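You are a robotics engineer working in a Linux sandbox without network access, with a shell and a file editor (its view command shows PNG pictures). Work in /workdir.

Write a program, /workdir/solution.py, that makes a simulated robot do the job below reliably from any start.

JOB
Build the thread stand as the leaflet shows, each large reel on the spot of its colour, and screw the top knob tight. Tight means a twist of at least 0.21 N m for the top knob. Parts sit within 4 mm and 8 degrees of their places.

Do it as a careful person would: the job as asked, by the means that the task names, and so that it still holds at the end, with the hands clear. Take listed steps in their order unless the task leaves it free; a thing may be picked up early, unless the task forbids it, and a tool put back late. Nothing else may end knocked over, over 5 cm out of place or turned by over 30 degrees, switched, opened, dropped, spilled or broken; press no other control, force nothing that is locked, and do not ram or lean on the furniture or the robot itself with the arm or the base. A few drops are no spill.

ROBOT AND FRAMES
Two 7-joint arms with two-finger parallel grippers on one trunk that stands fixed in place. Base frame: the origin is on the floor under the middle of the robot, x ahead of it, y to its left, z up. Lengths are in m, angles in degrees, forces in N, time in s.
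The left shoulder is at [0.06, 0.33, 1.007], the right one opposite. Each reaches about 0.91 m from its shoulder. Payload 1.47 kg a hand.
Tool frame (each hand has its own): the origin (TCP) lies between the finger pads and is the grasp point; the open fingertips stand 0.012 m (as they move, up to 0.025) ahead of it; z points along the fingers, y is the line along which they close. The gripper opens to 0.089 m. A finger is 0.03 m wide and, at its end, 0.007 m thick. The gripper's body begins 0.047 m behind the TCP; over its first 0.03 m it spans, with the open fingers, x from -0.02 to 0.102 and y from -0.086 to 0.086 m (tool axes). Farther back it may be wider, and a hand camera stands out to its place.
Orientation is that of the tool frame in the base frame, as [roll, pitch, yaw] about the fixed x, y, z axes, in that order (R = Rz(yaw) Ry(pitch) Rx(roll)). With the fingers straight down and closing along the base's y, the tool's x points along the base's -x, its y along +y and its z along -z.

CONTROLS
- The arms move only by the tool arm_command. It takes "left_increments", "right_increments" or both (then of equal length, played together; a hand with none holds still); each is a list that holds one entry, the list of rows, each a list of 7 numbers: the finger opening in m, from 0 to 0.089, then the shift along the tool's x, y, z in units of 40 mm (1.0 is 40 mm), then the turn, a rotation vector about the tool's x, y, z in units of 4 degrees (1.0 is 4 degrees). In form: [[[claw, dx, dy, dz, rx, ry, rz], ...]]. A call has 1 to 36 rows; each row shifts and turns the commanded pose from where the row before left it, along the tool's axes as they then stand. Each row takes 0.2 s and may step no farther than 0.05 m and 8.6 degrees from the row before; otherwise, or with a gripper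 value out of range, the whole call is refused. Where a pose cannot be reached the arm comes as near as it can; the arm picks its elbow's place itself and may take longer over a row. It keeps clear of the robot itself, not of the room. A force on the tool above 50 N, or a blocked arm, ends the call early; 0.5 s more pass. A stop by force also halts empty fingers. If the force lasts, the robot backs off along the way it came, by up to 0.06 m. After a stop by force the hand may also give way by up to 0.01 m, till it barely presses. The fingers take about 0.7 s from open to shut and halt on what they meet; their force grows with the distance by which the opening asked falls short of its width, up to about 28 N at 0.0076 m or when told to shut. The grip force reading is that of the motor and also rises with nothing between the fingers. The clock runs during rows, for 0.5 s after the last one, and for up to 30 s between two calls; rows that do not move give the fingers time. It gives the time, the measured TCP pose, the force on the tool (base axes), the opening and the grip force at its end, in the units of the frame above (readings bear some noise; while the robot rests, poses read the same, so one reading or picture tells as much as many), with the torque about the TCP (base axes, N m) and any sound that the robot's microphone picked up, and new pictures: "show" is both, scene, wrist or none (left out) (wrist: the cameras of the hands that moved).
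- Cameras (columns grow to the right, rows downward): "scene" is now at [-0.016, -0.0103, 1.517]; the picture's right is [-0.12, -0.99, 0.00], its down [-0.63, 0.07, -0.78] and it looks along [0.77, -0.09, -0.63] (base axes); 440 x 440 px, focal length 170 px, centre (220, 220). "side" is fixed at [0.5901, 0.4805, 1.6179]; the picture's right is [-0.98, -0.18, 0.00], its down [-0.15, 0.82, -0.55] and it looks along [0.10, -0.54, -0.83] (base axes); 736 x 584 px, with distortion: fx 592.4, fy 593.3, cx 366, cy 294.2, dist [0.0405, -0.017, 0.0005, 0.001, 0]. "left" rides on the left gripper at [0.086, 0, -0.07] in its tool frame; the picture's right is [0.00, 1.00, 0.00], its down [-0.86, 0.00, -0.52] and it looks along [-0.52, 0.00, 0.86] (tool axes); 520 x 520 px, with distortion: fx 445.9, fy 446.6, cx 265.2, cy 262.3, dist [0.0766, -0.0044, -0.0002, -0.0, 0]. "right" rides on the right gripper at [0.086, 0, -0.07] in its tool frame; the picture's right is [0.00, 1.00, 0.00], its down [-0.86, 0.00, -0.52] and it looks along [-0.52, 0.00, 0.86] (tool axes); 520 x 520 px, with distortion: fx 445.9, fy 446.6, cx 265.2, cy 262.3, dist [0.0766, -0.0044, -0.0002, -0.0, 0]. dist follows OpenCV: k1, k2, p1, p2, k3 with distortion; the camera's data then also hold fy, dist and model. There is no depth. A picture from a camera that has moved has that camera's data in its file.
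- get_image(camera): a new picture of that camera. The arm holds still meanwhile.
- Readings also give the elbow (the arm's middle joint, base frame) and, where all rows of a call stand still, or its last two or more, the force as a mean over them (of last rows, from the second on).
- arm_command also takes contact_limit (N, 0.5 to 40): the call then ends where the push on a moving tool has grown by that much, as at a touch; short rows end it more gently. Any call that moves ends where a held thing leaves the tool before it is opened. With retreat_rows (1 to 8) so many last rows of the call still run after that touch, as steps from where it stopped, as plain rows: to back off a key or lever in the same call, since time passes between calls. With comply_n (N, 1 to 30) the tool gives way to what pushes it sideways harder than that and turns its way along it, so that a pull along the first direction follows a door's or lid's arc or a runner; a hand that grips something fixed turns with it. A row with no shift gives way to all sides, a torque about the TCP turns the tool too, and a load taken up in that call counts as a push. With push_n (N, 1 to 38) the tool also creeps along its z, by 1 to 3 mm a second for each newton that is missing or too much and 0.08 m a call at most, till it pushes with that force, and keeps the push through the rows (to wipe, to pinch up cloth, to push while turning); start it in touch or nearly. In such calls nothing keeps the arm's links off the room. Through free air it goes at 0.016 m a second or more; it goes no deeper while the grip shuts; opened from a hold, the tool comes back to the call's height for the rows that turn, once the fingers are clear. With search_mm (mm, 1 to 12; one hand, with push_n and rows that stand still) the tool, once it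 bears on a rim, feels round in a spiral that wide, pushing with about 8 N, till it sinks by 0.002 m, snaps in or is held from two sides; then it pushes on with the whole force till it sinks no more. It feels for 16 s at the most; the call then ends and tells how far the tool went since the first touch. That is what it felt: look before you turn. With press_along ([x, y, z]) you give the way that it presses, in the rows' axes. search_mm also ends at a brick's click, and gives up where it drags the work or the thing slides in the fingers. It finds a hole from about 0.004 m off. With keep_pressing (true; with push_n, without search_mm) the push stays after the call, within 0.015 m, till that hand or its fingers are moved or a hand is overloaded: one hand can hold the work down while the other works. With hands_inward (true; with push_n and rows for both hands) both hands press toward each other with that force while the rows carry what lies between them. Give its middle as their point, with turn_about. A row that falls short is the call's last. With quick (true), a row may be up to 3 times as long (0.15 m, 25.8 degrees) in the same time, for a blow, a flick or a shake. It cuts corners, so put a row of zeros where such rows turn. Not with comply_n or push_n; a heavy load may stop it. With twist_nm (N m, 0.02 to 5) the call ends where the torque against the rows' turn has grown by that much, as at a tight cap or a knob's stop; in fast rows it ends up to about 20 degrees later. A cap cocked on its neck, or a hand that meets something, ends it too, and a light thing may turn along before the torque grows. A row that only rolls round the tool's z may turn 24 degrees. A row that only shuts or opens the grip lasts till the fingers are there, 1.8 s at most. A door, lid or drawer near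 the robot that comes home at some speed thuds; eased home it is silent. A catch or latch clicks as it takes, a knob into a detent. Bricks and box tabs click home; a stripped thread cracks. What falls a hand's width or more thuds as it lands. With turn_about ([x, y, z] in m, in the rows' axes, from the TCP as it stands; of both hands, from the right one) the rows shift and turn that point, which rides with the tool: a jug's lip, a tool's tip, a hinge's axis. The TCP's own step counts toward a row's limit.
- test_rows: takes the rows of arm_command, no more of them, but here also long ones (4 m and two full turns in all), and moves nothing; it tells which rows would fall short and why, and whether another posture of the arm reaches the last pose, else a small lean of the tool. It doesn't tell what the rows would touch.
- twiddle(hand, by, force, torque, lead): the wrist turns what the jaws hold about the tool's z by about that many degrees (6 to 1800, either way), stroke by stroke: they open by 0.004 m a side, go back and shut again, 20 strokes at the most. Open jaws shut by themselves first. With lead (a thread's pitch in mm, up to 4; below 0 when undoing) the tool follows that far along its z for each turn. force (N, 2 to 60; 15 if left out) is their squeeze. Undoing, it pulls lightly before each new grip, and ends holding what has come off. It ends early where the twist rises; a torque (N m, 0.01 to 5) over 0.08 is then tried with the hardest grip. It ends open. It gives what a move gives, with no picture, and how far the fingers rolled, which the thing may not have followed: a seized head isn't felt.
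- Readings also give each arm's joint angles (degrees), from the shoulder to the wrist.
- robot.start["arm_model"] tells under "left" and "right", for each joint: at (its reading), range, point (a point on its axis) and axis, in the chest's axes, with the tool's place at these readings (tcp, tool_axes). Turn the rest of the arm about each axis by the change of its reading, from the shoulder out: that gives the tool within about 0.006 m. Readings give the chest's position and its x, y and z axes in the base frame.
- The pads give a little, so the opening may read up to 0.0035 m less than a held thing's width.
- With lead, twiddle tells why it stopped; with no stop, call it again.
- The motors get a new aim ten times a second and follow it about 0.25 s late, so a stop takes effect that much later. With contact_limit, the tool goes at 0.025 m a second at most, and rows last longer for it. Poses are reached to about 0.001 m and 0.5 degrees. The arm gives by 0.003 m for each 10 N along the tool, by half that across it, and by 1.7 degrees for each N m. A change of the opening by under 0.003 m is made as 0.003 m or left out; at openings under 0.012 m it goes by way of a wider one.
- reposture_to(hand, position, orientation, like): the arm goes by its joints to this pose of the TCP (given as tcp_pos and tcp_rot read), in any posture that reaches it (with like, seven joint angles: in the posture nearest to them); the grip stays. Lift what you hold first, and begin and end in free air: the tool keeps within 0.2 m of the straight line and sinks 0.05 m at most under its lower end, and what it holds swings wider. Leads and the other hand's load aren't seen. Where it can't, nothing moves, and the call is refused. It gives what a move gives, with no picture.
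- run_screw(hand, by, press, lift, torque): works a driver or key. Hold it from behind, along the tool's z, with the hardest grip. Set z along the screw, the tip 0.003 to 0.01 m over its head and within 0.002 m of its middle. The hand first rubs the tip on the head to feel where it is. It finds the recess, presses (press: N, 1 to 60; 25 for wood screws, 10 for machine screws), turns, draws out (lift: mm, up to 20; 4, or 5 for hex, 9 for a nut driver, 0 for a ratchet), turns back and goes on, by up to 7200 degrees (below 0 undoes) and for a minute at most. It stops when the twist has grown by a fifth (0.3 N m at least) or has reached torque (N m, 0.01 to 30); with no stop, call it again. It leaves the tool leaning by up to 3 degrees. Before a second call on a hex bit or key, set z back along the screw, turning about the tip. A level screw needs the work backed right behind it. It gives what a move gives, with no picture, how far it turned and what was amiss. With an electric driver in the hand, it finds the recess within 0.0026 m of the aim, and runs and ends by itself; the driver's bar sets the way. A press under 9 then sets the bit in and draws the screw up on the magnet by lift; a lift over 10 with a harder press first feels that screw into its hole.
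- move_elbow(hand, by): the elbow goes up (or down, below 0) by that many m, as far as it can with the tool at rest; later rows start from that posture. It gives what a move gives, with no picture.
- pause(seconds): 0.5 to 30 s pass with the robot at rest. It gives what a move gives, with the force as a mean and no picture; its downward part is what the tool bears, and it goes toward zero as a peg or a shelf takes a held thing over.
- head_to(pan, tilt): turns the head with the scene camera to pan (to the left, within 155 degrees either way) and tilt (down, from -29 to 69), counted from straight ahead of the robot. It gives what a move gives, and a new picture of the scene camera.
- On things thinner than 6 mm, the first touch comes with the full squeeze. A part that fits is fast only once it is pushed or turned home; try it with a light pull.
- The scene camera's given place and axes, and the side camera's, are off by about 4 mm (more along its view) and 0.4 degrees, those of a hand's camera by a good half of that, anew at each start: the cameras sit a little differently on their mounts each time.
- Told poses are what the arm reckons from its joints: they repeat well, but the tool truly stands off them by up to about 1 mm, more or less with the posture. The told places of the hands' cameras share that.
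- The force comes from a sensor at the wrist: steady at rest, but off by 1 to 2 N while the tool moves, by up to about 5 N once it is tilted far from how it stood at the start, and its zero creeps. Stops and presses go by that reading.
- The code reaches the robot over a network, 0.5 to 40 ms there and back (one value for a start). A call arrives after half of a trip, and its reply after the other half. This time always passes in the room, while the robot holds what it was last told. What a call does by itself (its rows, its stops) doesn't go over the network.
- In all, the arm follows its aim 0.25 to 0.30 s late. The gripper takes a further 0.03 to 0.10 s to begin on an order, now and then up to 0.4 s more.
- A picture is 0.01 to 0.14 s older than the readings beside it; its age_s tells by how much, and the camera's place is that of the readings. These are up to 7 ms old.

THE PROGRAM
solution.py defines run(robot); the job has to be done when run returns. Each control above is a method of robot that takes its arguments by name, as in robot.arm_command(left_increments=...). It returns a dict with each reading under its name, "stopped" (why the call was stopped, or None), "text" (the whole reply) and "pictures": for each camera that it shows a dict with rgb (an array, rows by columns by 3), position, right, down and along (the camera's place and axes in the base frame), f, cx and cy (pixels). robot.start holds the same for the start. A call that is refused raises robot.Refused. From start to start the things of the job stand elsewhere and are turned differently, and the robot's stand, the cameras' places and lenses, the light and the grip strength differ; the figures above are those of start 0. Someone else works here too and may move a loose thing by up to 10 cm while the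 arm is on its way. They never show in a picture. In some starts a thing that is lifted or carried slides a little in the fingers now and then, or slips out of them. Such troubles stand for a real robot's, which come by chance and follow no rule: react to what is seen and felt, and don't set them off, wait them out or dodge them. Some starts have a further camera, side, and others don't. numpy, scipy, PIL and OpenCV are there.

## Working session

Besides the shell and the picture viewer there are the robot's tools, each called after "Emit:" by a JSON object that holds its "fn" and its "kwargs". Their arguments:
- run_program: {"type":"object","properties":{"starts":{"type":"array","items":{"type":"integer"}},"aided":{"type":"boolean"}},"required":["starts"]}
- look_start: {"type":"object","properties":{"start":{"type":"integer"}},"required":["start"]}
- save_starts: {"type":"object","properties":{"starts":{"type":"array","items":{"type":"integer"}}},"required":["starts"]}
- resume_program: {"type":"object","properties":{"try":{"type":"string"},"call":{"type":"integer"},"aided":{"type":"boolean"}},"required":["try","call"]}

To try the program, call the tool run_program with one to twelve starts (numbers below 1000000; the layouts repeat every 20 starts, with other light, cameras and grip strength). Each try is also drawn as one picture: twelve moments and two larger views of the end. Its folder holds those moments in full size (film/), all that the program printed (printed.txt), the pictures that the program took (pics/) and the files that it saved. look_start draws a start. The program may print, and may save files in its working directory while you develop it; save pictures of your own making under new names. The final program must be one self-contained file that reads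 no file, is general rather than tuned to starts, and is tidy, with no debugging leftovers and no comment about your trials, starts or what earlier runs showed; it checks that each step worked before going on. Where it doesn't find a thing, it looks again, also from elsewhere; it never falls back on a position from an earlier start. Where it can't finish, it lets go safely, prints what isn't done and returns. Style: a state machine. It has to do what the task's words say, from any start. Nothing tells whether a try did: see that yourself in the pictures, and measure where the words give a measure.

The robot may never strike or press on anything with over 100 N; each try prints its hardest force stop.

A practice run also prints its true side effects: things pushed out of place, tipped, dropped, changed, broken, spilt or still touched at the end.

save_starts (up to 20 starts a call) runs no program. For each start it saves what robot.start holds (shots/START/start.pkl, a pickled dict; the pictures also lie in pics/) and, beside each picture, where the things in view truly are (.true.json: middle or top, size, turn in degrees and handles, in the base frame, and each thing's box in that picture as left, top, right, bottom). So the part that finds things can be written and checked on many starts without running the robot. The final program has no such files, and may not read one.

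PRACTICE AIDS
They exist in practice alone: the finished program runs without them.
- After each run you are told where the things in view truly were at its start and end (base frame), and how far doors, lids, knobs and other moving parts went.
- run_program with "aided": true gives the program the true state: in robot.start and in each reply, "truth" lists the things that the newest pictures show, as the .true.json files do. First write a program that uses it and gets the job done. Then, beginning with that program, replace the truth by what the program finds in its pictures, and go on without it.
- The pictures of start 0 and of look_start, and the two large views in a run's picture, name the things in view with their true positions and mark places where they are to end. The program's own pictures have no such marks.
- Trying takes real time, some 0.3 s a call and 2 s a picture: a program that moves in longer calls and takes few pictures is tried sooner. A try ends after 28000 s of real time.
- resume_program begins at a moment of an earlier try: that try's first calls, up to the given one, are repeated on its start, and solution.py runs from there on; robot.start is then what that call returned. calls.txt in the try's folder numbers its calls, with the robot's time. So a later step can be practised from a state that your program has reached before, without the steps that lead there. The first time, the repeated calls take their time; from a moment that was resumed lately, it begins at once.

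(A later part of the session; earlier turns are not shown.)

```bash
cd /workdir; cat src/a_shapes.py
```

```text
"""Builds the thread stand of the leaflet with two arms.

The hand cameras find each part by fitting its known shape to the edges in a picture.  A planner picks
the arm, the grasp and a low route for it.  Above its peg or the post, the part in the fingers and its
target are measured in one picture, and the part is lowered by touch.  A state machine takes the
leaflet's steps in their order, checks each, and fetches again what was moved or has slipped.
"""
import itertools
from dataclasses import dataclass, field

import cv2
import numpy as np
from scipy.spatial.transform import Rotation

MM = 1e-3
UP = np.array([0.0, 0.0, 1.0])


# ---------------------------------------------------------------- geometry

def turn(axis, degrees):
    """Rotation matrix about the x, y or z axis."""
    c, s = np.cos(np.radians(degrees)), np.sin(np.radians(degrees))
    return np.array({'x': [[1, 0, 0], [0, c, -s], [0, s, c]],
                     'y': [[c, 0, s], [0, 1, 0], [-s, 0, c]],
                     'z': [[c, -s, 0], [s, c, 0], [0, 0, 1]]}[axis], float)


def unit(v):
    v = np.asarray(v, float)
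    return v / np.maximum(np.linalg.norm(v, axis=-1, keepdims=True), 1e-12)


def length(v):
    return float(np.linalg.norm(v))


def polar(radius, degrees):
    a = np.radians(degrees)
    return np.stack([radius * np.cos(a), radius * np.sin(a)], -1)


def bearing(v):
    return float(np.degrees(np.arctan2(v[1], v[0])))


def wrap(degrees, period=360.0):
    return (degrees + period / 2) % period - period / 2


def angle_between(a, b):
    return float(np.degrees(np.arccos(np.clip(unit(a) @ unit(b), -1, 1))))


def swing(a, b):
    """The least rotation that takes direction a to direction b."""
    return Rotation.from_rotvec(unit(np.cross(a, b)) * angle_between(a, b), degrees=True).as_matrix()


@dataclass
class Pose:
    p: np.ndarray
    R: np.ndarray = field(default_factory=lambda: np.eye(3))

    def __matmul__(self, other):
        return Pose(self.p + self.R @ other.p, self.R @ other.R)

    def inverse(self):
        return Pose(-self.R.T @ self.p, self.R.T)

    def carry(self, points):
        return np.asarray(points, float) @ self.R.T + self.p

    def shifted(self, by):
        return Pose(self.p + by, self.R)

    @property
    def axis(self):
        return self.R[:, 2]

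    @property
    def yaw(self):
        return bearing(self.R[:, 0])


# ---------------------------------------------------------------- the kit

COLOURS = {
    'felt': (95, 103, 122), 'white': (250, 243, 225), 'walnut': (110, 65, 35), 'wood': (220, 165, 110),
    'post': (185, 125, 75), 'birch': (240, 210, 160), 'steel': (235, 235, 235), 'brass': (240, 195, 85),
    'bronze': (135, 95, 35), 'velvet': (160, 40, 42), 'cream': (245, 235, 212), 'finger': (45, 42, 38),
    'red': (225, 78, 72), 'yellow': (238, 208, 75), 'green': (92, 165, 80), 'blue': (92, 118, 200),
    'black': (88, 80, 76),
}
MATERIALS = list(COLOURS)
PALETTE = np.array(list(COLOURS.values()), float)
SPOT_COLOURS = ('red', 'yellow', 'green', 'blue', 'black')

BASE_RADIUS, BASE_TOP, BASE_PEG_TOP = 104 * MM, 24 * MM, 62 * MM
POST_HALF, POST_TOP, STUD_TOP = 6 * MM, 172 * MM, 186 * MM
TIER_TOP, TIER_PEG_TOP = 15 * MM, 46 * MM
SPOTS = {colour: polar(76 * MM, 180 + 72 * i) for i, colour in enumerate(SPOT_COLOURS)}
TIER_PEGS = [polar(47 * MM, 90 * i) for i in range(4)]


def turned(profile, material, at=(0.0, 0.0)):
    """Solids (x, y, z0, z1, r0, r1, is_box, material) from a profile of (z, radius) in mm."""
    return [(*at, z0 * MM, z1 * MM, r0 * MM, r1 * MM, 0, MATERIALS.index(material))
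            for (z0, r0), (z1, r1) in zip(profile, profile[1:])]


def block(z0, z1, half_x, half_y, material, at=(0.0, 0.0)):
    """A box as a solid; its two radii are its half widths."""
    return [(*at, z0, z1, half_x, half_y, 1, MATERIALS.index(material))]


def peg(foot, top, at):
    foot, top = foot / MM, top / MM
    return turned([(foot, 3), (top - 4, 3), (top, 1.6)], 'birch', at)


def label(z, inner, outer, material, at=(0.0, 0.0)):
    return [(*at, z, inner, outer, MATERIALS.index(material))]


class Shape:
    """Convex solids along z, less a through bore, with flat rings of paint on their top faces.

    face is the height of the outline that shows best from above, tell are the materials by whose colour it
    is known, period is the turn after which it looks the same, and the fingers take it by its width grip,
    down to depth under its height.
    """

    def __init__(self, solids, bore=0.0, square_bore=False, paint=(), tell=(), period=0,
                 height=0.0, face=0.0, grip=0.0, depth=0.0):
        self.solids = np.array(solids, float)
        self.bore, self.square_bore, self.paint, self.period = bore, square_bore, list(paint), period
        self.top = self.solids[:, 3].max()
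        self.height = height or self.top
        self.face = face or self.top
        self.radius = (np.hypot(*self.solids[:, :2].T) + self.solids[:, 4:6].max(1)).max()
        self.grip, self.depth = grip or 2 * self.radius, depth
        self.tell = [MATERIALS.index(m) for m in tell]
        self.middle = UP * (self.top + self.solids[:, 2].min()) / 2
        self.bound = np.hypot(self.radius * (1 + 0.42 * self.solids[:, 6].max()), self.top - self.middle[2])
        self.rims, self.pillars = self._rims(), self._pillars()

    def _pillars(self):
        """Upright cylinders (x, y, top, radius) that together hold the shape."""
        x, y, _, top, r0, r1, box, _ = self.solids.T
        pillars = np.unique(np.c_[x, y, top, np.where(box, np.hypot(r0, r1), np.maximum(r0, r1))], axis=0)
        return np.array([p for p in pillars if ((pillars[:, :2] == p[:2]) & (pillars[:, 2:] >= p[2:])).all(1).sum() == 1])

    def _rims(self):
        """Outlines (x, y, z, half width in x and in y, is_box) that do not depend on the point of view."""
        rims = [(x, y, z, *((r0, r1) if box else (r, r)), box)
                for x, y, z0, z1, r0, r1, box, _ in self.solids for z, r in ((z0, r0), (z1, r1))]
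        rims += [(x, y, z, r, r, 0) for x, y, z, inner, outer, _ in self.paint for r in (inner, outer) if r]
        if self.bore:
            rims += [(0, 0, z, self.bore, self.bore, self.square_bore) for z in (0, self.height)]
        return np.unique(np.round(rims, 6), axis=0)

    def outline(self, eye, step):
        """Points and tangents along all edges as seen from eye, the hidden ones included."""
        points, tangents = [], []

        def line(a, b):
            n = max(1, int(length(b - a) / step))
            points.append(a + (b - a) * ((np.arange(n) + 0.5) / n)[:, None])
            tangents.append(np.tile(unit(b - a), (n, 1)))

        corners = np.array([(1, 1), (-1, 1), (-1, -1), (1, -1), (1, 1)])
        for x, y, z, r, across, box in self.rims:
            if box:
                for a, b in zip(corners, corners[1:]):
                    line(np.r_[(x, y) + a * (r, across), z], np.r_[(x, y) + b * (r, across), z])
            else:
                a = np.linspace(0, 360, int(np.clip(2 * np.pi * r / step, 12, 160)), endpoint=False)
                points.append(np.c_[(x, y) + polar(r, a), np.full(len(a), z)])
                tangents.append(np.c_[polar(1, a + 90), np.zeros(len(a))])
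        for x, y, z0, z1, r0, r1, box, _ in self.solids:
            if box:
                for a in corners[:4]:
                    line(np.r_[(x, y) + a * (r0, r1), z0], np.r_[(x, y) + a * (r0, r1), z1])
                continue
            toward = eye[:2] - (x, y)
            graze = (r0 + (r1 - r0) * (eye[2] - z0) / (z1 - z0)) / max(length(toward), 1e-9)
            if abs(graze) < 1:
                for side in (-1, 1):
                    a = bearing(toward) + side * np.degrees(np.arccos(graze))
                    line(np.r_[(x, y) + polar(r0, a), z0], np.r_[(x, y) + polar(r1, a), z1])
        return np.concatenate(points), np.concatenate(tangents)

    @staticmethod
    def _passage(solids, eye, rays):
        """Where the rays enter and leave the side walls of each solid."""
        x, y, z0, z1, r0, r1, box = solids.T[:7, :, None]
        ox, oy, (dx, dy, dz) = eye[0] - x, eye[1] - y, rays.T
        slope = (r1 - r0) / (z1 - z0)
        radius = r0 + slope * (eye[2] - z0)
        a = dx * dx + dy * dy - (slope * dz) ** 2 + 1e-15
        b = ox * dx + oy * dy - slope * dz * radius
        root = b * b - a * (ox * ox + oy * oy - radius * radius)
        half = np.sqrt(np.maximum(root, 0))
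        enter, leave = (-b - half) / a, (-b + half) / a
        enter = np.where((a < 0) & (slope * dz < 0), -np.inf, np.where(root < 0, np.inf, enter))
        leave = np.where((a < 0) & (slope * dz > 0), np.inf, leave)
        if box.any():
            dx, dy = dx + 1e-12, dy + 1e-12
            span_x, span_y = r0 / np.abs(dx), r1 / np.abs(dy)
            enter = np.where(box, np.maximum(-ox / dx - span_x, -oy / dy - span_y), enter)
            leave = np.where(box, np.minimum(-ox / dx + span_x, -oy / dy + span_y), leave)
        return enter, leave

    def cast(self, eye, rays):
        """Depth, material and surface normal of what each ray meets first, and whether that is in the bore."""
        wall, leave = self._passage(self.solids, eye, rays)
        faces = (self.solids[:, 2:4].T[:, :, None] - eye[2]) / (rays[:, 2] + 1e-12)
        enter, leave = np.maximum(wall, faces.min(0)), np.minimum(leave, faces.max(0))
        in_bore = np.zeros(enter.shape, bool)
        if self.bore:
            bore = np.array([[0, 0, 0, 1, self.bore, self.bore, self.square_bore]], float)
            bore_in, bore_out = self._passage(bore, eye, rays)
            in_bore = (enter > bore_in) & (enter < bore_out)
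            enter = np.where(in_bore, bore_out, enter)
        enter = np.where((enter < leave) & (enter > 0), enter, np.inf)
        first = enter.argmin(0), np.arange(len(rays))
        depth, solid, in_bore = enter[first], self.solids[first[0]], in_bore[first]
        hit = eye + rays * np.minimum(depth, 9)[:, None]
        flat = ~in_bore & (depth > wall[first])
        lean = np.where(in_bore | (solid[:, 6] > 0), 0, (solid[:, 4] - solid[:, 5]) / (solid[:, 3] - solid[:, 2]))
        normal = unit(np.c_[unit(hit[:, :2] - solid[:, :2]) * np.where(in_bore, -1, 1)[:, None], lean])
        normal[flat] = -np.sign(rays[flat, 2:]) * UP
        material = solid[:, 7].astype(int)
        for x, y, z, inner, outer, paint in self.paint:
            r = np.hypot(hit[:, 0] - x, hit[:, 1] - y)
            material[flat & (np.abs(hit[:, 2] - z) < 1e-5) & (r > inner) & (r < outer)] = paint
        return depth, material, normal, in_bore


def reel_shape(radius, height, bore, depth, material):
    solids = (turned([(0, radius), (3, radius)], 'birch')
              + turned([(3, radius - 1.2), (height - 3, radius - 1.2)], material)
              + turned([(height - 3, radius), (height, radius - 0.2)], 'birch'))
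    paint = (label(height * MM, (bore + 1.15) * MM, (radius - 2.4) * MM, material)
             + label(height * MM, 0, (bore + 0.4) * MM, 'walnut'))
    return Shape(solids, bore * MM, paint=paint, tell=[material], depth=depth * MM)


SHAPES = {colour: reel_shape(18, 50, 4.4, 25, colour) for colour in SPOT_COLOURS}
SHAPES['small'] = reel_shape(14, 34, 3.9, 21, 'cream')
SHAPES['column'] = Shape(
    turned([(0, 15), (8, 15), (10, 13.5), (16, 15), (59, 15), (65, 13.5), (67, 15), (75, 15)], 'post'),
    9 * MM, tell=['post'], depth=30 * MM)
SHAPES['tier'] = Shape(
    turned([(0, 65.7), (15, 65.7)], 'wood') + turned([(15, 16.2), (38, 16.2)], 'wood')
    + [s for at in TIER_PEGS for s in peg(TIER_TOP, TIER_PEG_TOP, at)],
    6.3 * MM, square_bore=True, tell=['wood'], period=90, height=38 * MM, face=TIER_TOP, grip=33 * MM, depth=19 * MM)
SHAPES['cushion'] = Shape(
    turned([(0, 26), (10, 27)], 'wood')
    + turned([(10, 25), (17, 26.6), (23, 26.7), (29, 25.8), (35, 19)], 'velvet')
    + turned([(35, 13.6), (36, 13.6)], 'wood'), 9 * MM, tell=['velvet'], face=32.5 * MM, depth=31 * MM)
SHAPES['knob'] = Shape(
    turned([(0, 12.2), (2, 12.2)], 'bronze') + turned([(2, 11.5), (5.7, 13.7), (18.3, 13.7), (21.5, 10.9)], 'bronze'),
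    paint=label(21.5 * MM, 0, 10.9 * MM, 'brass') + label(0, 3.5 * MM, 12.2 * MM, 'brass'),
    tell=['brass', 'bronze'], face=20 * MM, depth=16 * MM)
SHAPES['base'] = Shape(
    turned([(0, 104), (21.5, 104), (24, 101.5)], 'walnut')
    + [s for at in SPOTS.values() for s in peg(BASE_TOP, BASE_PEG_TOP, at)]
    + block(BASE_TOP, POST_TOP, POST_HALF, POST_HALF, 'post') + turned([(172, 3), (184, 3), (186, 2)], 'steel'),
    paint=label(BASE_TOP, 0, 100.5 * MM, 'white')
    + [ring for colour, at in SPOTS.items() for ring in label(BASE_TOP, 0, 22 * MM, colour, at)],
    tell=SPOT_COLOURS, period=360, face=BASE_TOP, grip=2 * POST_HALF, depth=75 * MM)
SHAPES.update({f'lying {kind}': Shape(block(0, 2 * shape.radius, shape.radius, shape.top / 2, 'wood'),
                                      grip=shape.top, depth=2 * shape.radius - 4 * MM) for kind, shape in SHAPES.items()})
SHAPES['stud'] = Shape(turned([(185.9, 2), (186, 2)], 'steel'))
REELS = [*SPOT_COLOURS, *['small'] * 4]
KIT = [*REELS, 'column', 'tier', 'cushion', 'knob']


@dataclass(eq=False)
class Thing:
    """A part, where it was last seen, and the seat on the stand that it has taken, if any."""
    kind: str
    pose: Pose
    seat: object = None

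    @classmethod
    def resting(cls, kind, xy, level, R):
        """The part with its middle over xy, turned by R, as it rests on a top at this level."""
        shape, upright = SHAPES[kind], min(abs(R[2, 2]), 1)
        z = level + upright * shape.middle[2] + np.sqrt(1 - upright ** 2) * shape.radius
        return cls(kind, Pose(np.r_[xy, z] - R @ shape.middle, R))

    @property
    def shape(self):
        return SHAPES[self.kind]

    @property
    def middle(self):
        return self.pose.carry(self.shape.middle)

    @property
    def tilt(self):
        return angle_between(self.pose.axis, UP)

    @property
    def lying(self):
        return 45 < self.tilt < 135

    @property
    def leaning(self):
        return abs(wrap(self.tilt, 90)) > 6

    def handle(self, side):
        """The part as the fingers take it: itself, or from a side, as it lies, a block that is held by its ends."""
        if not side:
            return self
        return Thing(f'lying {self.kind}', Pose(self.middle - self.shape.radius * UP, turn('z', bearing(self.pose.axis) + side)))

    def flipped(self):
        R = self.pose.R @ turn('x', 180)
        return Thing(self.kind, Pose(self.middle - R @ self.shape.middle, R))

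    def pillars(self):
        """Upright cylinders (x, y, top, radius) that together hold the part."""
        shape = self.shape
        if self.tilt < 10:
            return np.c_[self.pose.carry(shape.pillars[:, :3]), shape.pillars[:, 3]]
        spine = self.pose.carry(np.outer(np.linspace(0.1, 0.9, 4), UP * shape.top))
        bulge = shape.radius * np.sin(np.radians(self.tilt)) + 0.1 * shape.top * abs(self.pose.axis[2])
        return np.c_[spine + UP * bulge, np.full(len(spine), shape.radius)]

    def overlaps(self, other):
        """Whether the two would have to share the same room."""
        def enters(a, b):
            ring = [(0, 0), *polar(0.7 * a.shape.radius, np.arange(0, 360, 45))]
            core = [(*xy, share * a.shape.face) for xy in ring for share in (0.2, 0.5, 0.8)]
            x, y, z = (b.pose.inverse() @ a.pose).carry(core).T
            return any(((np.hypot(x, y) < 0.9 * radius) & (np.abs(z / top - 0.5) < 0.4)).any()
                       for _, _, top, radius in b.shape.pillars if radius > 10 * MM)
        near = length(self.middle - other.middle) < self.shape.bound + other.shape.bound
        return near and (enters(self, other) or enters(other, self))
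```

```bash
cd /workdir; cat src/b_vision.py
```

```text
# ---------------------------------------------------------------- seeing

FINGER_OUTLINE = MM * np.array([
    [(12.5, 44.2, 10.6), (-11.5, 44.2, 10.6)], [(-13.85, 44.2, 6), (-13.85, 44.2, -13)],
    [(15.6, 51.8, 8), (15.6, 51.8, 2)], [(15.6, 47.5, 10.55), (15.6, 51.5, 10.55)]])


def fingertip(gap):
    """How far the fingertips stand ahead of the TCP at this opening."""
    return 25 * MM - 44 * MM * (1 - np.sqrt(1 - ((gap / 2 - 12 * MM) / (44 * MM)) ** 2))


def finger_shape(gap):
    """Both fingers, a little larger than life, as they hide things from the hand's camera."""
    tip, solids = fingertip(gap), []
    for side in (-1, 1):
        solids += block(tip - 70 * MM, tip + 3 * MM, 18.5 * MM, 10 * MM, 'finger', (0, side * (gap / 2 + 7.5 * MM)))
        solids += block(tip - 70 * MM, tip - 33 * MM, 17 * MM, 14 * MM, 'finger', (0, side * (gap / 2 + 22 * MM)))
    return Shape(solids)


def tint(rgb):
    """Colours in a form that depends little on the light."""
    total = rgb.sum(-1, keepdims=True) + 3
    return np.concatenate([rgb / total, 0.12 * np.log(total)], -1)


@dataclass
class Edges:
    """The edge points of a shape that a picture should show; bare are those whose change of colour is unsure."""
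    points: np.ndarray
    normals: np.ndarray
    change: np.ndarray
    weight: np.ndarray
    bare: np.ndarray


@dataclass
class Fit:
    """A pose; the share of its visible edges that the picture bears out, in all and in the direction where that
    is least; their number; and how much of the shape is in view."""
    pose: Pose
    score: float = 0.0
    least: float = 0.0
    support: int = 0
    in_view: float = 0.0

    @property
    def evidence(self):
        return self.support * (1 - 0.45 / max(self.score, 0.01))


class View:
    """One picture of a hand's camera, with the pose of that hand."""

    def __init__(self, picture, tool, gap, mount):
        self.tool, self.fingers = tool, finger_shape(gap)
        self.eye = np.array(picture['position'], float) + tool.R @ mount
        u, _, vt = np.linalg.svd(np.array([picture['right'], picture['down'], picture['along']], float))
        self.axes = u @ vt
        self.focal = np.array([picture['f'], picture.get('fy', picture['f'])], float)
        self.centre = np.array([picture['cx'], picture['cy']], float)
        self.k1, self.k2 = picture.get('dist', (0.0, 0.0))[:2]
        self.image = cv2.GaussianBlur(np.asarray(picture['rgb'], np.float32), (0, 0), 0.7)
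        self.size = np.array(self.image.shape[1::-1])
        self.slopes = self.gradients(self.image)

    def project(self, points):
        q = (np.asarray(points, float) - self.eye) @ self.axes.T
        n = q[..., :2] / np.maximum(q[..., 2:], 1e-3)
        r2 = np.minimum((n * n).sum(-1, keepdims=True), 2)
        return n * (1 + self.k1 * r2 + self.k2 * r2 * r2) * self.focal + self.centre

    def rays(self, pixels):
        n = seen = (np.asarray(pixels, float) - self.centre) / self.focal
        for _ in range(4):
            r2 = np.minimum((n * n).sum(-1, keepdims=True), 2)
            n = seen / (1 + self.k1 * r2 + self.k2 * r2 * r2)
        return unit(np.concatenate([n, np.ones_like(n[..., :1])], -1) @ self.axes)

    def on_plane(self, pixels, z):
        rays = self.rays(pixels)
        return self.eye + rays * (z - self.eye[2]) / np.minimum(rays[..., 2:], -0.2)

    def inside(self, pixels, border=3):
        return ((pixels > border) & (pixels < self.size - 1 - border)).all(-1)

    def scale(self, point):
        """Metres to the pixel at this point."""
        return length(point - self.eye) / self.focal[0]

    @staticmethod
    def gradients(image):
        return [cv2.Sobel(image, cv2.CV_32F, dx, 1 - dx, scale=1 / 8) for dx in (1, 0)]

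    @staticmethod
    def sample(image, pixels):
        grid = np.asarray(pixels, np.float32).reshape(len(pixels), -1, 2)
        return cv2.remap(image, grid, None, cv2.INTER_LINEAR).reshape(*pixels.shape[:-1], -1)

    def across(self, pose, points, tangents):
        """The pixels of these points of an outline, and the directions across it in the picture."""
        pixels = self.project(pose.carry(points))
        return pixels, unit(self.project(pose.carry(points + 1e-4 * tangents)) - pixels)[:, ::-1] * (1, -1)

    def render(self, pixels, things, fingers=True):
        """Depth, material and rough colour at these pixels, and the index of the thing there (-1 for none)."""
        rays = self.rays(pixels)
        depth, owner = np.full(len(rays), np.inf), np.full(len(rays), -1)
        material, light = np.zeros(len(rays), int), np.ones(len(rays))
        for i, (shape, pose) in enumerate([(t.shape, t.pose) for t in things] + [(self.fingers, self.tool)] * fingers):
            toward = pose.carry(shape.middle) - self.eye
            near = np.flatnonzero(toward @ toward - (rays @ toward) ** 2 < shape.bound ** 2)
            if len(near):
                d, m, normal, in_bore = shape.cast((self.eye - pose.p) @ pose.R, rays[near] @ pose.R)
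                front = d < depth[near]
                at = near[front]
                depth[at], material[at], owner[at] = d[front], m[front], i
                light[at] = (np.clip(0.48 + 0.56 * normal @ pose.R[2], 0.3, 1) * np.where(in_bore, 0.6, 1))[front]
        return depth, material, PALETTE[material] * light[:, None], owner

    def edges(self, thing, others, spacing):
        """The edges of thing that are not hidden, and their share of those that it would show alone."""
        pose, scale = thing.pose, self.scale(thing.middle)
        points, tangents = thing.shape.outline((self.eye - pose.p) @ pose.R, spacing * scale)
        pixels, normals = self.across(pose, points, tangents)
        distance = np.linalg.norm(pose.carry(points) - self.eye, axis=1)

        def shown(which, *scenery):
            probes = np.concatenate([pixels[which] + side * normals[which] for side in (-0.7, 0.7)])
            depth, material, colour, owner = (a.reshape(2, len(which), *a.shape[1:]) for a in self.render(probes, *scenery))
            own = (owner == 0) & (np.abs(depth - distance[which]) < 25 * scale + 2 * MM)
            clear = (depth > distance[which] - 2 * scale - 0.5 * MM).any(0) & (own | (depth > distance[which])).all(0)
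            change = colour[1] - colour[0]
            keep = own.any(0) & clear & (np.linalg.norm(change, axis=1) > 35)
            bare = (owner < 0) | (material == MATERIALS.index('bronze')) | thing.lying
            return which[keep], change[keep], bare.any(0)[keep]

        alone = shown(np.arange(len(points)), [thing], False)[0]
        which, change, bare = shown(alone[self.inside(pixels[alone])], [thing, *others])
        weight = np.clip(np.linalg.norm(change, axis=1) / 120, 0.3, 1)
        return Edges(points[which], normals[which], unit(change), weight, bare), len(which) / max(len(alone), 1)

    def strength(self, edges, pixels):
        """How steeply the colour changes across each edge in the way expected, at several pixels for each."""
        right, down = (self.sample(slope, pixels) for slope in self.slopes)
        nx, ny = edges.normals.T[:, :, None, None]
        across, along = right * nx + down * ny, down * nx - right * ny
        signed = (across * edges.change[:, None]).sum(-1)
        signed = np.maximum(signed, 0.5 * np.linalg.norm(across, axis=-1) * edges.bare[:, None])
        return np.maximum(signed - 0.7 * np.linalg.norm(along, axis=-1), 0)

    def slide(self, thing, others, reach, yaw):
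        """The pose of thing after the sideways shift within reach, and the turn within yaw, that suit the picture."""
        edges, _ = self.edges(thing, others, 5)
        if len(edges.points) < 8:
            return thing.pose

        def merit(pixels):
            strength = self.strength(edges, pixels)
            return edges.weight @ (strength / (strength + 8))

        world = thing.pose.carry(edges.points)
        anchor, pixels = np.median(world, axis=0), self.project(world)
        radius = min(reach / self.scale(anchor) + 1, 150)
        steps = np.arange(-np.ceil(radius / 1.5), np.ceil(radius / 1.5) + 1) * 1.5
        shifts = np.stack(np.meshgrid(steps, steps), -1).reshape(-1, 2)
        shifts = shifts[np.linalg.norm(shifts, axis=1) <= radius]
        moves = self.on_plane(self.project(anchor) + shifts, anchor[2]) - anchor
        flow = np.stack([self.project(world + MM * d) - pixels for d in np.eye(3)[:2]], 1) / MM
        merits = np.concatenate([merit(pixels[:, None] + some[:, :2] @ flow)
                                 for some in np.array_split(moves, len(moves) // 1000 + 1)])
        pose = thing.pose.shifted(moves[np.argmax(merits * (1 - 0.1 * np.linalg.norm(shifts, axis=1) / radius))])
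        if thing.shape.period or thing.lying:
            shares, middle = np.linspace(-1, 1, 21), pose.carry(thing.shape.middle)
            poses = [Pose(middle, turn('z', share * yaw)) @ pose.shifted(-middle) for share in shares]
            merits = merit(np.stack([self.project(p.carry(edges.points)) for p in poses], 1))
            pose = poses[np.argmax(merits * (1 - 0.1 * np.abs(shares)))]
        return pose

    def offsets(self, edges, pose, window):
        """How far, in pixels, the nearest strong edge lies from each point, and its strength."""
        steps = np.arange(-window - 0.5, window + 0.6, 0.5)
        pixels = self.project(pose.carry(edges.points))
        strength = self.strength(edges, pixels[:, None] + steps[:, None] * edges.normals[:, None])
        before, here, after = strength[:, :-2], strength[:, 1:-1], strength[:, 2:]
        peaks = np.where((here >= before) & (here > after), here, 0)
        best = np.arange(len(pixels)), (np.sqrt(peaks) / (1 + (steps[1:-1] / window) ** 2)).argmax(1)
        bend = np.maximum(2 * here[best] - before[best] - after[best], 1e-6)
        return steps[1:-1][best[1]] + np.clip(0.25 * (after[best] - before[best]) / bend, -0.5, 0.5), peaks[best]

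    def fit(self, thing, others, reach, leeway, windows=(4, 2.5, 1.5)):
        """Fits thing to the picture; leeway says how far it may be off in height (m), tilt and yaw (degrees)."""
        height, tilt, yaw = leeway
        prior = 1 / np.array([0.02, 0.02, height, *np.radians([tilt, tilt, yaw])]) ** 2
        trial = Thing(thing.kind, self.slide(thing, others, reach, yaw) if reach else thing.pose)
        moved, pivot = np.zeros(6), UP * thing.shape.height
        for window in windows:
            edges, in_view = self.edges(trial, others, 4)
            if len(edges.points) < 12:
                return Fit(thing.pose)
            offset, strength = self.offsets(edges, trial.pose, window)
            world, centre = trial.pose.carry(edges.points), trial.pose.carry(pivot)
            pixels = self.project(world)
            push = np.stack([((self.project(world + 1e-5 * d) - pixels) * edges.normals).sum(1) for d in np.eye(3)], 1) / 1e-5
            jacobian = np.c_[push, np.cross(world - centre, push)]
            step = np.zeros(6)
            for spread in np.linspace(window / 2, window / 4, 4):
                weight = edges.weight * strength / (strength + 8) / (1 + ((offset - jacobian @ step) / spread) ** 2) ** 2
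                step = np.linalg.solve(jacobian.T * weight @ jacobian + np.diag(prior), jacobian.T * weight @ offset - prior * moved)
            moved += step
            R = Rotation.from_rotvec(step[3:]).as_matrix() @ trial.pose.R
            trial.pose = Pose(centre + step[:3] - R @ pivot, R)
        good = (strength > 3) & (np.abs(offset - jacobian @ step) < 0.9 + 0.15 * MM / self.scale(centre))
        facing = edges.weight * (polar(1, np.arange(0, 180, 30)) @ edges.normals.T) ** 4 + 1e-9
        return Fit(trial.pose, float(np.average(good, weights=edges.weight)), float(min(facing @ good / facing.sum(1))),
                   int(good.sum()), in_view)

    def discolour(self, thing, others):
        """How far the colours by which thing is known are from those in the picture."""
        steps = np.linspace(-1, 1, 32) * thing.shape.bound / self.scale(thing.middle)
        pixels = self.project(thing.middle) + np.stack(np.meshgrid(steps, steps), -1).reshape(-1, 2)
        pixels = pixels[self.inside(pixels)]
        _, material, colour, owner = self.render(pixels, [thing, *others])
        telling = (owner == 0) & np.isin(material, thing.shape.tell)
        if telling.sum() < 5:
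            return 0.1
        seen = self.sample(self.image, pixels[telling])
        return float(np.median(np.linalg.norm(tint(seen) - tint(colour[telling]), axis=1)))

    def is_flipped(self, thing, others):
        """Whether the part is the other way up than thing; a reel tells that by the label on its top."""
        shape, toward = thing.shape, self.eye - thing.middle
        if thing.kind not in REELS:
            turned_over, as_is = (self.fit(t, others, 3 * MM, (2 * MM, 2, 5)) for t in (thing.flipped(), thing))
            return turned_over.evidence > 1.2 * as_is.evidence + 10
        top_shows = toward @ thing.pose.axis > 0
        end = UP * shape.top * top_shows
        if abs(unit(self.eye - thing.pose.carry(end)) @ thing.pose.axis) < 0.25:
            return False
        ring = np.c_[polar(1, np.arange(0, 360, 10)), np.zeros(36)]
        pixels = [self.project(thing.pose.carry(end + r * ring)) for r in (0.6 * shape.radius, shape.radius - 1.4 * MM)]
        inner, rim = (np.median(tint(self.sample(self.image, p))[:, :3], axis=0) for p in pixels)
        return (length(inner - rim) > 0.03) != top_shows

    def mount_error(self):
        """How far the camera sits off its told place, by the wide open fingers; None if they don't show well."""
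        points = np.concatenate([np.linspace(a, b, 8) for a, b in FINGER_OUTLINE])
        tangents = np.repeat(unit(FINGER_OUTLINE[:, 1] - FINGER_OUTLINE[:, 0]), 8, axis=0)
        points, tangents = (np.r_[a, a * (1, -1, 1)] for a in (points, tangents))
        pixels, normals = self.across(self.tool, points, tangents)
        on_finger = self.project(self.tool.carry(np.sign(points) * (0, 46 * MM, 0) + (0, 0, 3 * MM)))
        normals *= np.sign(((pixels - on_finger) * normals).sum(1, keepdims=True))
        edges = Edges(points, normals, unit(np.ones_like(points)), np.ones(len(points)), np.zeros(len(points)))
        best = np.zeros(3)
        for step, count in ((0.6 * MM, 14), (0.2 * MM, 4), (0.05 * MM, 4)):
            errors = best + step * np.array(list(itertools.product(range(-count, count + 1), repeat=3)))
            strength = self.strength(edges, self.project(self.tool.carry(points[:, None] - errors)))
            choice = (strength / (strength + 8)).sum(0).argmax()
            best = errors[choice]
        return best if (strength[:, choice] > 2).mean() > 0.7 else None


class Finder:
    """Looks in a view for parts other than the known ones."""
    UPRIGHT = [np.eye(3)]
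    INVERTED = [turn('x', 180)]
    LYING = [turn('z', yaw) @ turn('y', 90) for yaw in range(0, 180, 15)]
    LEANING = [turn('z', yaw) @ turn('y', tilt) for tilt, step in ((14, 45), (32, 30), (52, 20), (70, 15))
               for yaw in range(0, 360, step)]

    def __init__(self, view, known):
        self.view, self.known, self.maps = view, known, {}

    def edge_map(self, z):
        """The picture's edges as laid on the plane at z: the cells' places and size, and the edges' doubled angles."""
        z = round(z, 3)
        if z not in self.maps:
            view = self.view
            centre = view.on_plane(view.centre, z)
            cell = max(view.scale(centre), 0.6 * MM)
            corners = view.on_plane(np.array([(0, 0), (0, 1), (1, 0), (1, 1)]) * view.size, z)
            low, high = np.maximum(corners.min(0), centre - 330 * cell), np.minimum(corners.max(0), centre + 330 * cell)
            places = np.stack(np.meshgrid(np.arange(low[0], high[0], cell), np.arange(low[1], high[1], cell)), -1)
            pixels = view.project(np.dstack([places, np.full(places.shape[:2], z)]))
            gx, gy = view.gradients(view.sample(view.image, pixels))
            power = (gx * gx + gy * gy).sum(-1)
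            weight = view.inside(pixels) / (power + 30)
            doubled = [cv2.GaussianBlur(a.sum(-1) * weight, (0, 0), 1) for a in (gy * gy - gx * gx, -2 * gx * gy)]
            self.maps = {z: (places, cell, doubled)}
        return self.maps[z]

    def pattern(self, kind, level, R):
        """The plane in which to look for a part that rests at this level, and its outline there with its tangents."""
        view, shape, thing = self.view, SHAPES[kind], Thing.resting(kind, (0, 0), level, R)
        if thing.leaning:
            z = thing.middle[2]
            thing = Thing.resting(kind, view.on_plane(view.centre, z)[:2], level, R)
            edges, _ = view.edges(thing, [], 1.5)
            pixels = view.project(thing.pose.carry(edges.points))
            points, onward = (view.on_plane(pixels + step * edges.normals[:, ::-1] * (1, -1), z) for step in (0, 1))
            return z, points - thing.middle, unit(onward - points)
        z = thing.middle[2] if thing.lying else level + (shape.face if R[2, 2] > 0 else shape.top)
        points, tangents = shape.outline(10 * R[2], self.edge_map(z)[1])
        points = thing.pose.carry(points)
        near = np.abs(points[:, 2] - z) < (0.8 * shape.radius if thing.lying else 4 * MM)
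        return z, points[near], tangents[near] @ R.T

    def likely(self, kind, level, R):
        """How well the outline of the part, resting at this level, matches at each place."""
        z, points, tangents = self.pattern(kind, level, R)
        if len(points) < 12:
            return []
        places, cell, doubled = self.edge_map(z)
        cells = np.round(points[:, :2] / cell).astype(int)
        half, (tx, ty) = np.abs(cells).max(), tangents[:, :2].T
        match = 0
        for image, values in zip(doubled, (tx * tx - ty * ty, 2 * tx * ty)):
            kernel = np.zeros((2 * half + 1, 2 * half + 1))
            np.add.at(kernel, (cells[:, 1] + half, cells[:, 0] + half), values / len(values))
            match = match + cv2.filter2D(image, -1, kernel, borderType=cv2.BORDER_CONSTANT)
        peaks = (match == cv2.dilate(match, np.ones((9, 9)))) & (match > 0.12)
        return [(m, xy, level, R) for m, xy in zip(match[peaks], places[peaks])]

    def guesses(self, kind, levels, postures, allowed, count):
        """The most likely poses of the part in room that is not yet taken."""
        peaks = [peak for level in levels for R in postures for peak in self.likely(kind, level, R) if allowed(peak[1])]
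        found = []
        for _, xy, level, R in sorted(peaks, key=lambda peak: -peak[0])[:400]:
            thing = Thing.resting(kind, xy, level, R)
            repeated = any(length(thing.middle - other.middle) < 10 * MM and
                           not (thing.leaning and angle_between(thing.pose.axis, other.pose.axis) > 10) for other in found)
            if not repeated and not any(thing.overlaps(other) for other in self.known):
                found.append(thing)
                if len(found) == count:
                    break
        return found

    def prove(self, guess, leeway):
        """The guess fitted to the picture, with its evidence; None if the picture doesn't bear it out."""
        view, known, kinds = self.view, self.known, SPOT_COLOURS if guess.kind in SPOT_COLOURS else [guess.kind]
        guess = min((Thing(kind, guess.pose) for kind in kinds), key=lambda thing: view.discolour(thing, known))
        for reach, windows in ((10 * MM, (8, 5) if guess.leaning else (3,)), (4 * MM, (3,))):
            guess.pose = view.fit(guess, known, reach, leeway, windows).pose
        trials = [guess, guess.flipped()] if 20 < guess.tilt < 160 else [guess]
        if guess.shape.period:
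            def merit(thing):
                return view.fit(thing, known, 0, leeway, (4,)).score - view.discolour(thing, known)
            turns = [guess.pose.R @ turn('z', yaw) for yaw in range(0, guess.shape.period, 6)]
            trials = [max((Thing(guess.kind, Pose(guess.pose.p, R)) for R in turns), key=merit)]
        fit = max((view.fit(thing, known, 0, leeway) for thing in trials), key=lambda fit: fit.evidence)
        thing = Thing(guess.kind, fit.pose)
        if fit.score > 0.6 and fit.least > 0.35 and fit.in_view > 0.55 and view.discolour(thing, known) < 0.17:
            return fit.evidence, thing
        return None

    def find(self, wanted, searches, leeway):
        """The wanted kinds of parts that show best; each search names levels, postures and a test of the place."""
        wanted, proofs, found = list(wanted), [], []
        alike = [SPOT_COLOURS[0] if kind in SPOT_COLOURS else kind for kind in wanted]
        for kind, search in itertools.product(dict.fromkeys(alike), searches):
            count = alike.count(kind) + (2 if SHAPES[kind].period else 6)
            proofs += [self.prove(guess, leeway) for guess in self.guesses(kind, *search, count)]
        for _, thing in sorted(filter(None, proofs), key=lambda proof: -proof[0]):
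            if thing.kind in wanted and not any(thing.overlaps(other) for other in [*self.known, *found]):
                wanted.remove(thing.kind)
                found.append(thing)
        return found
```

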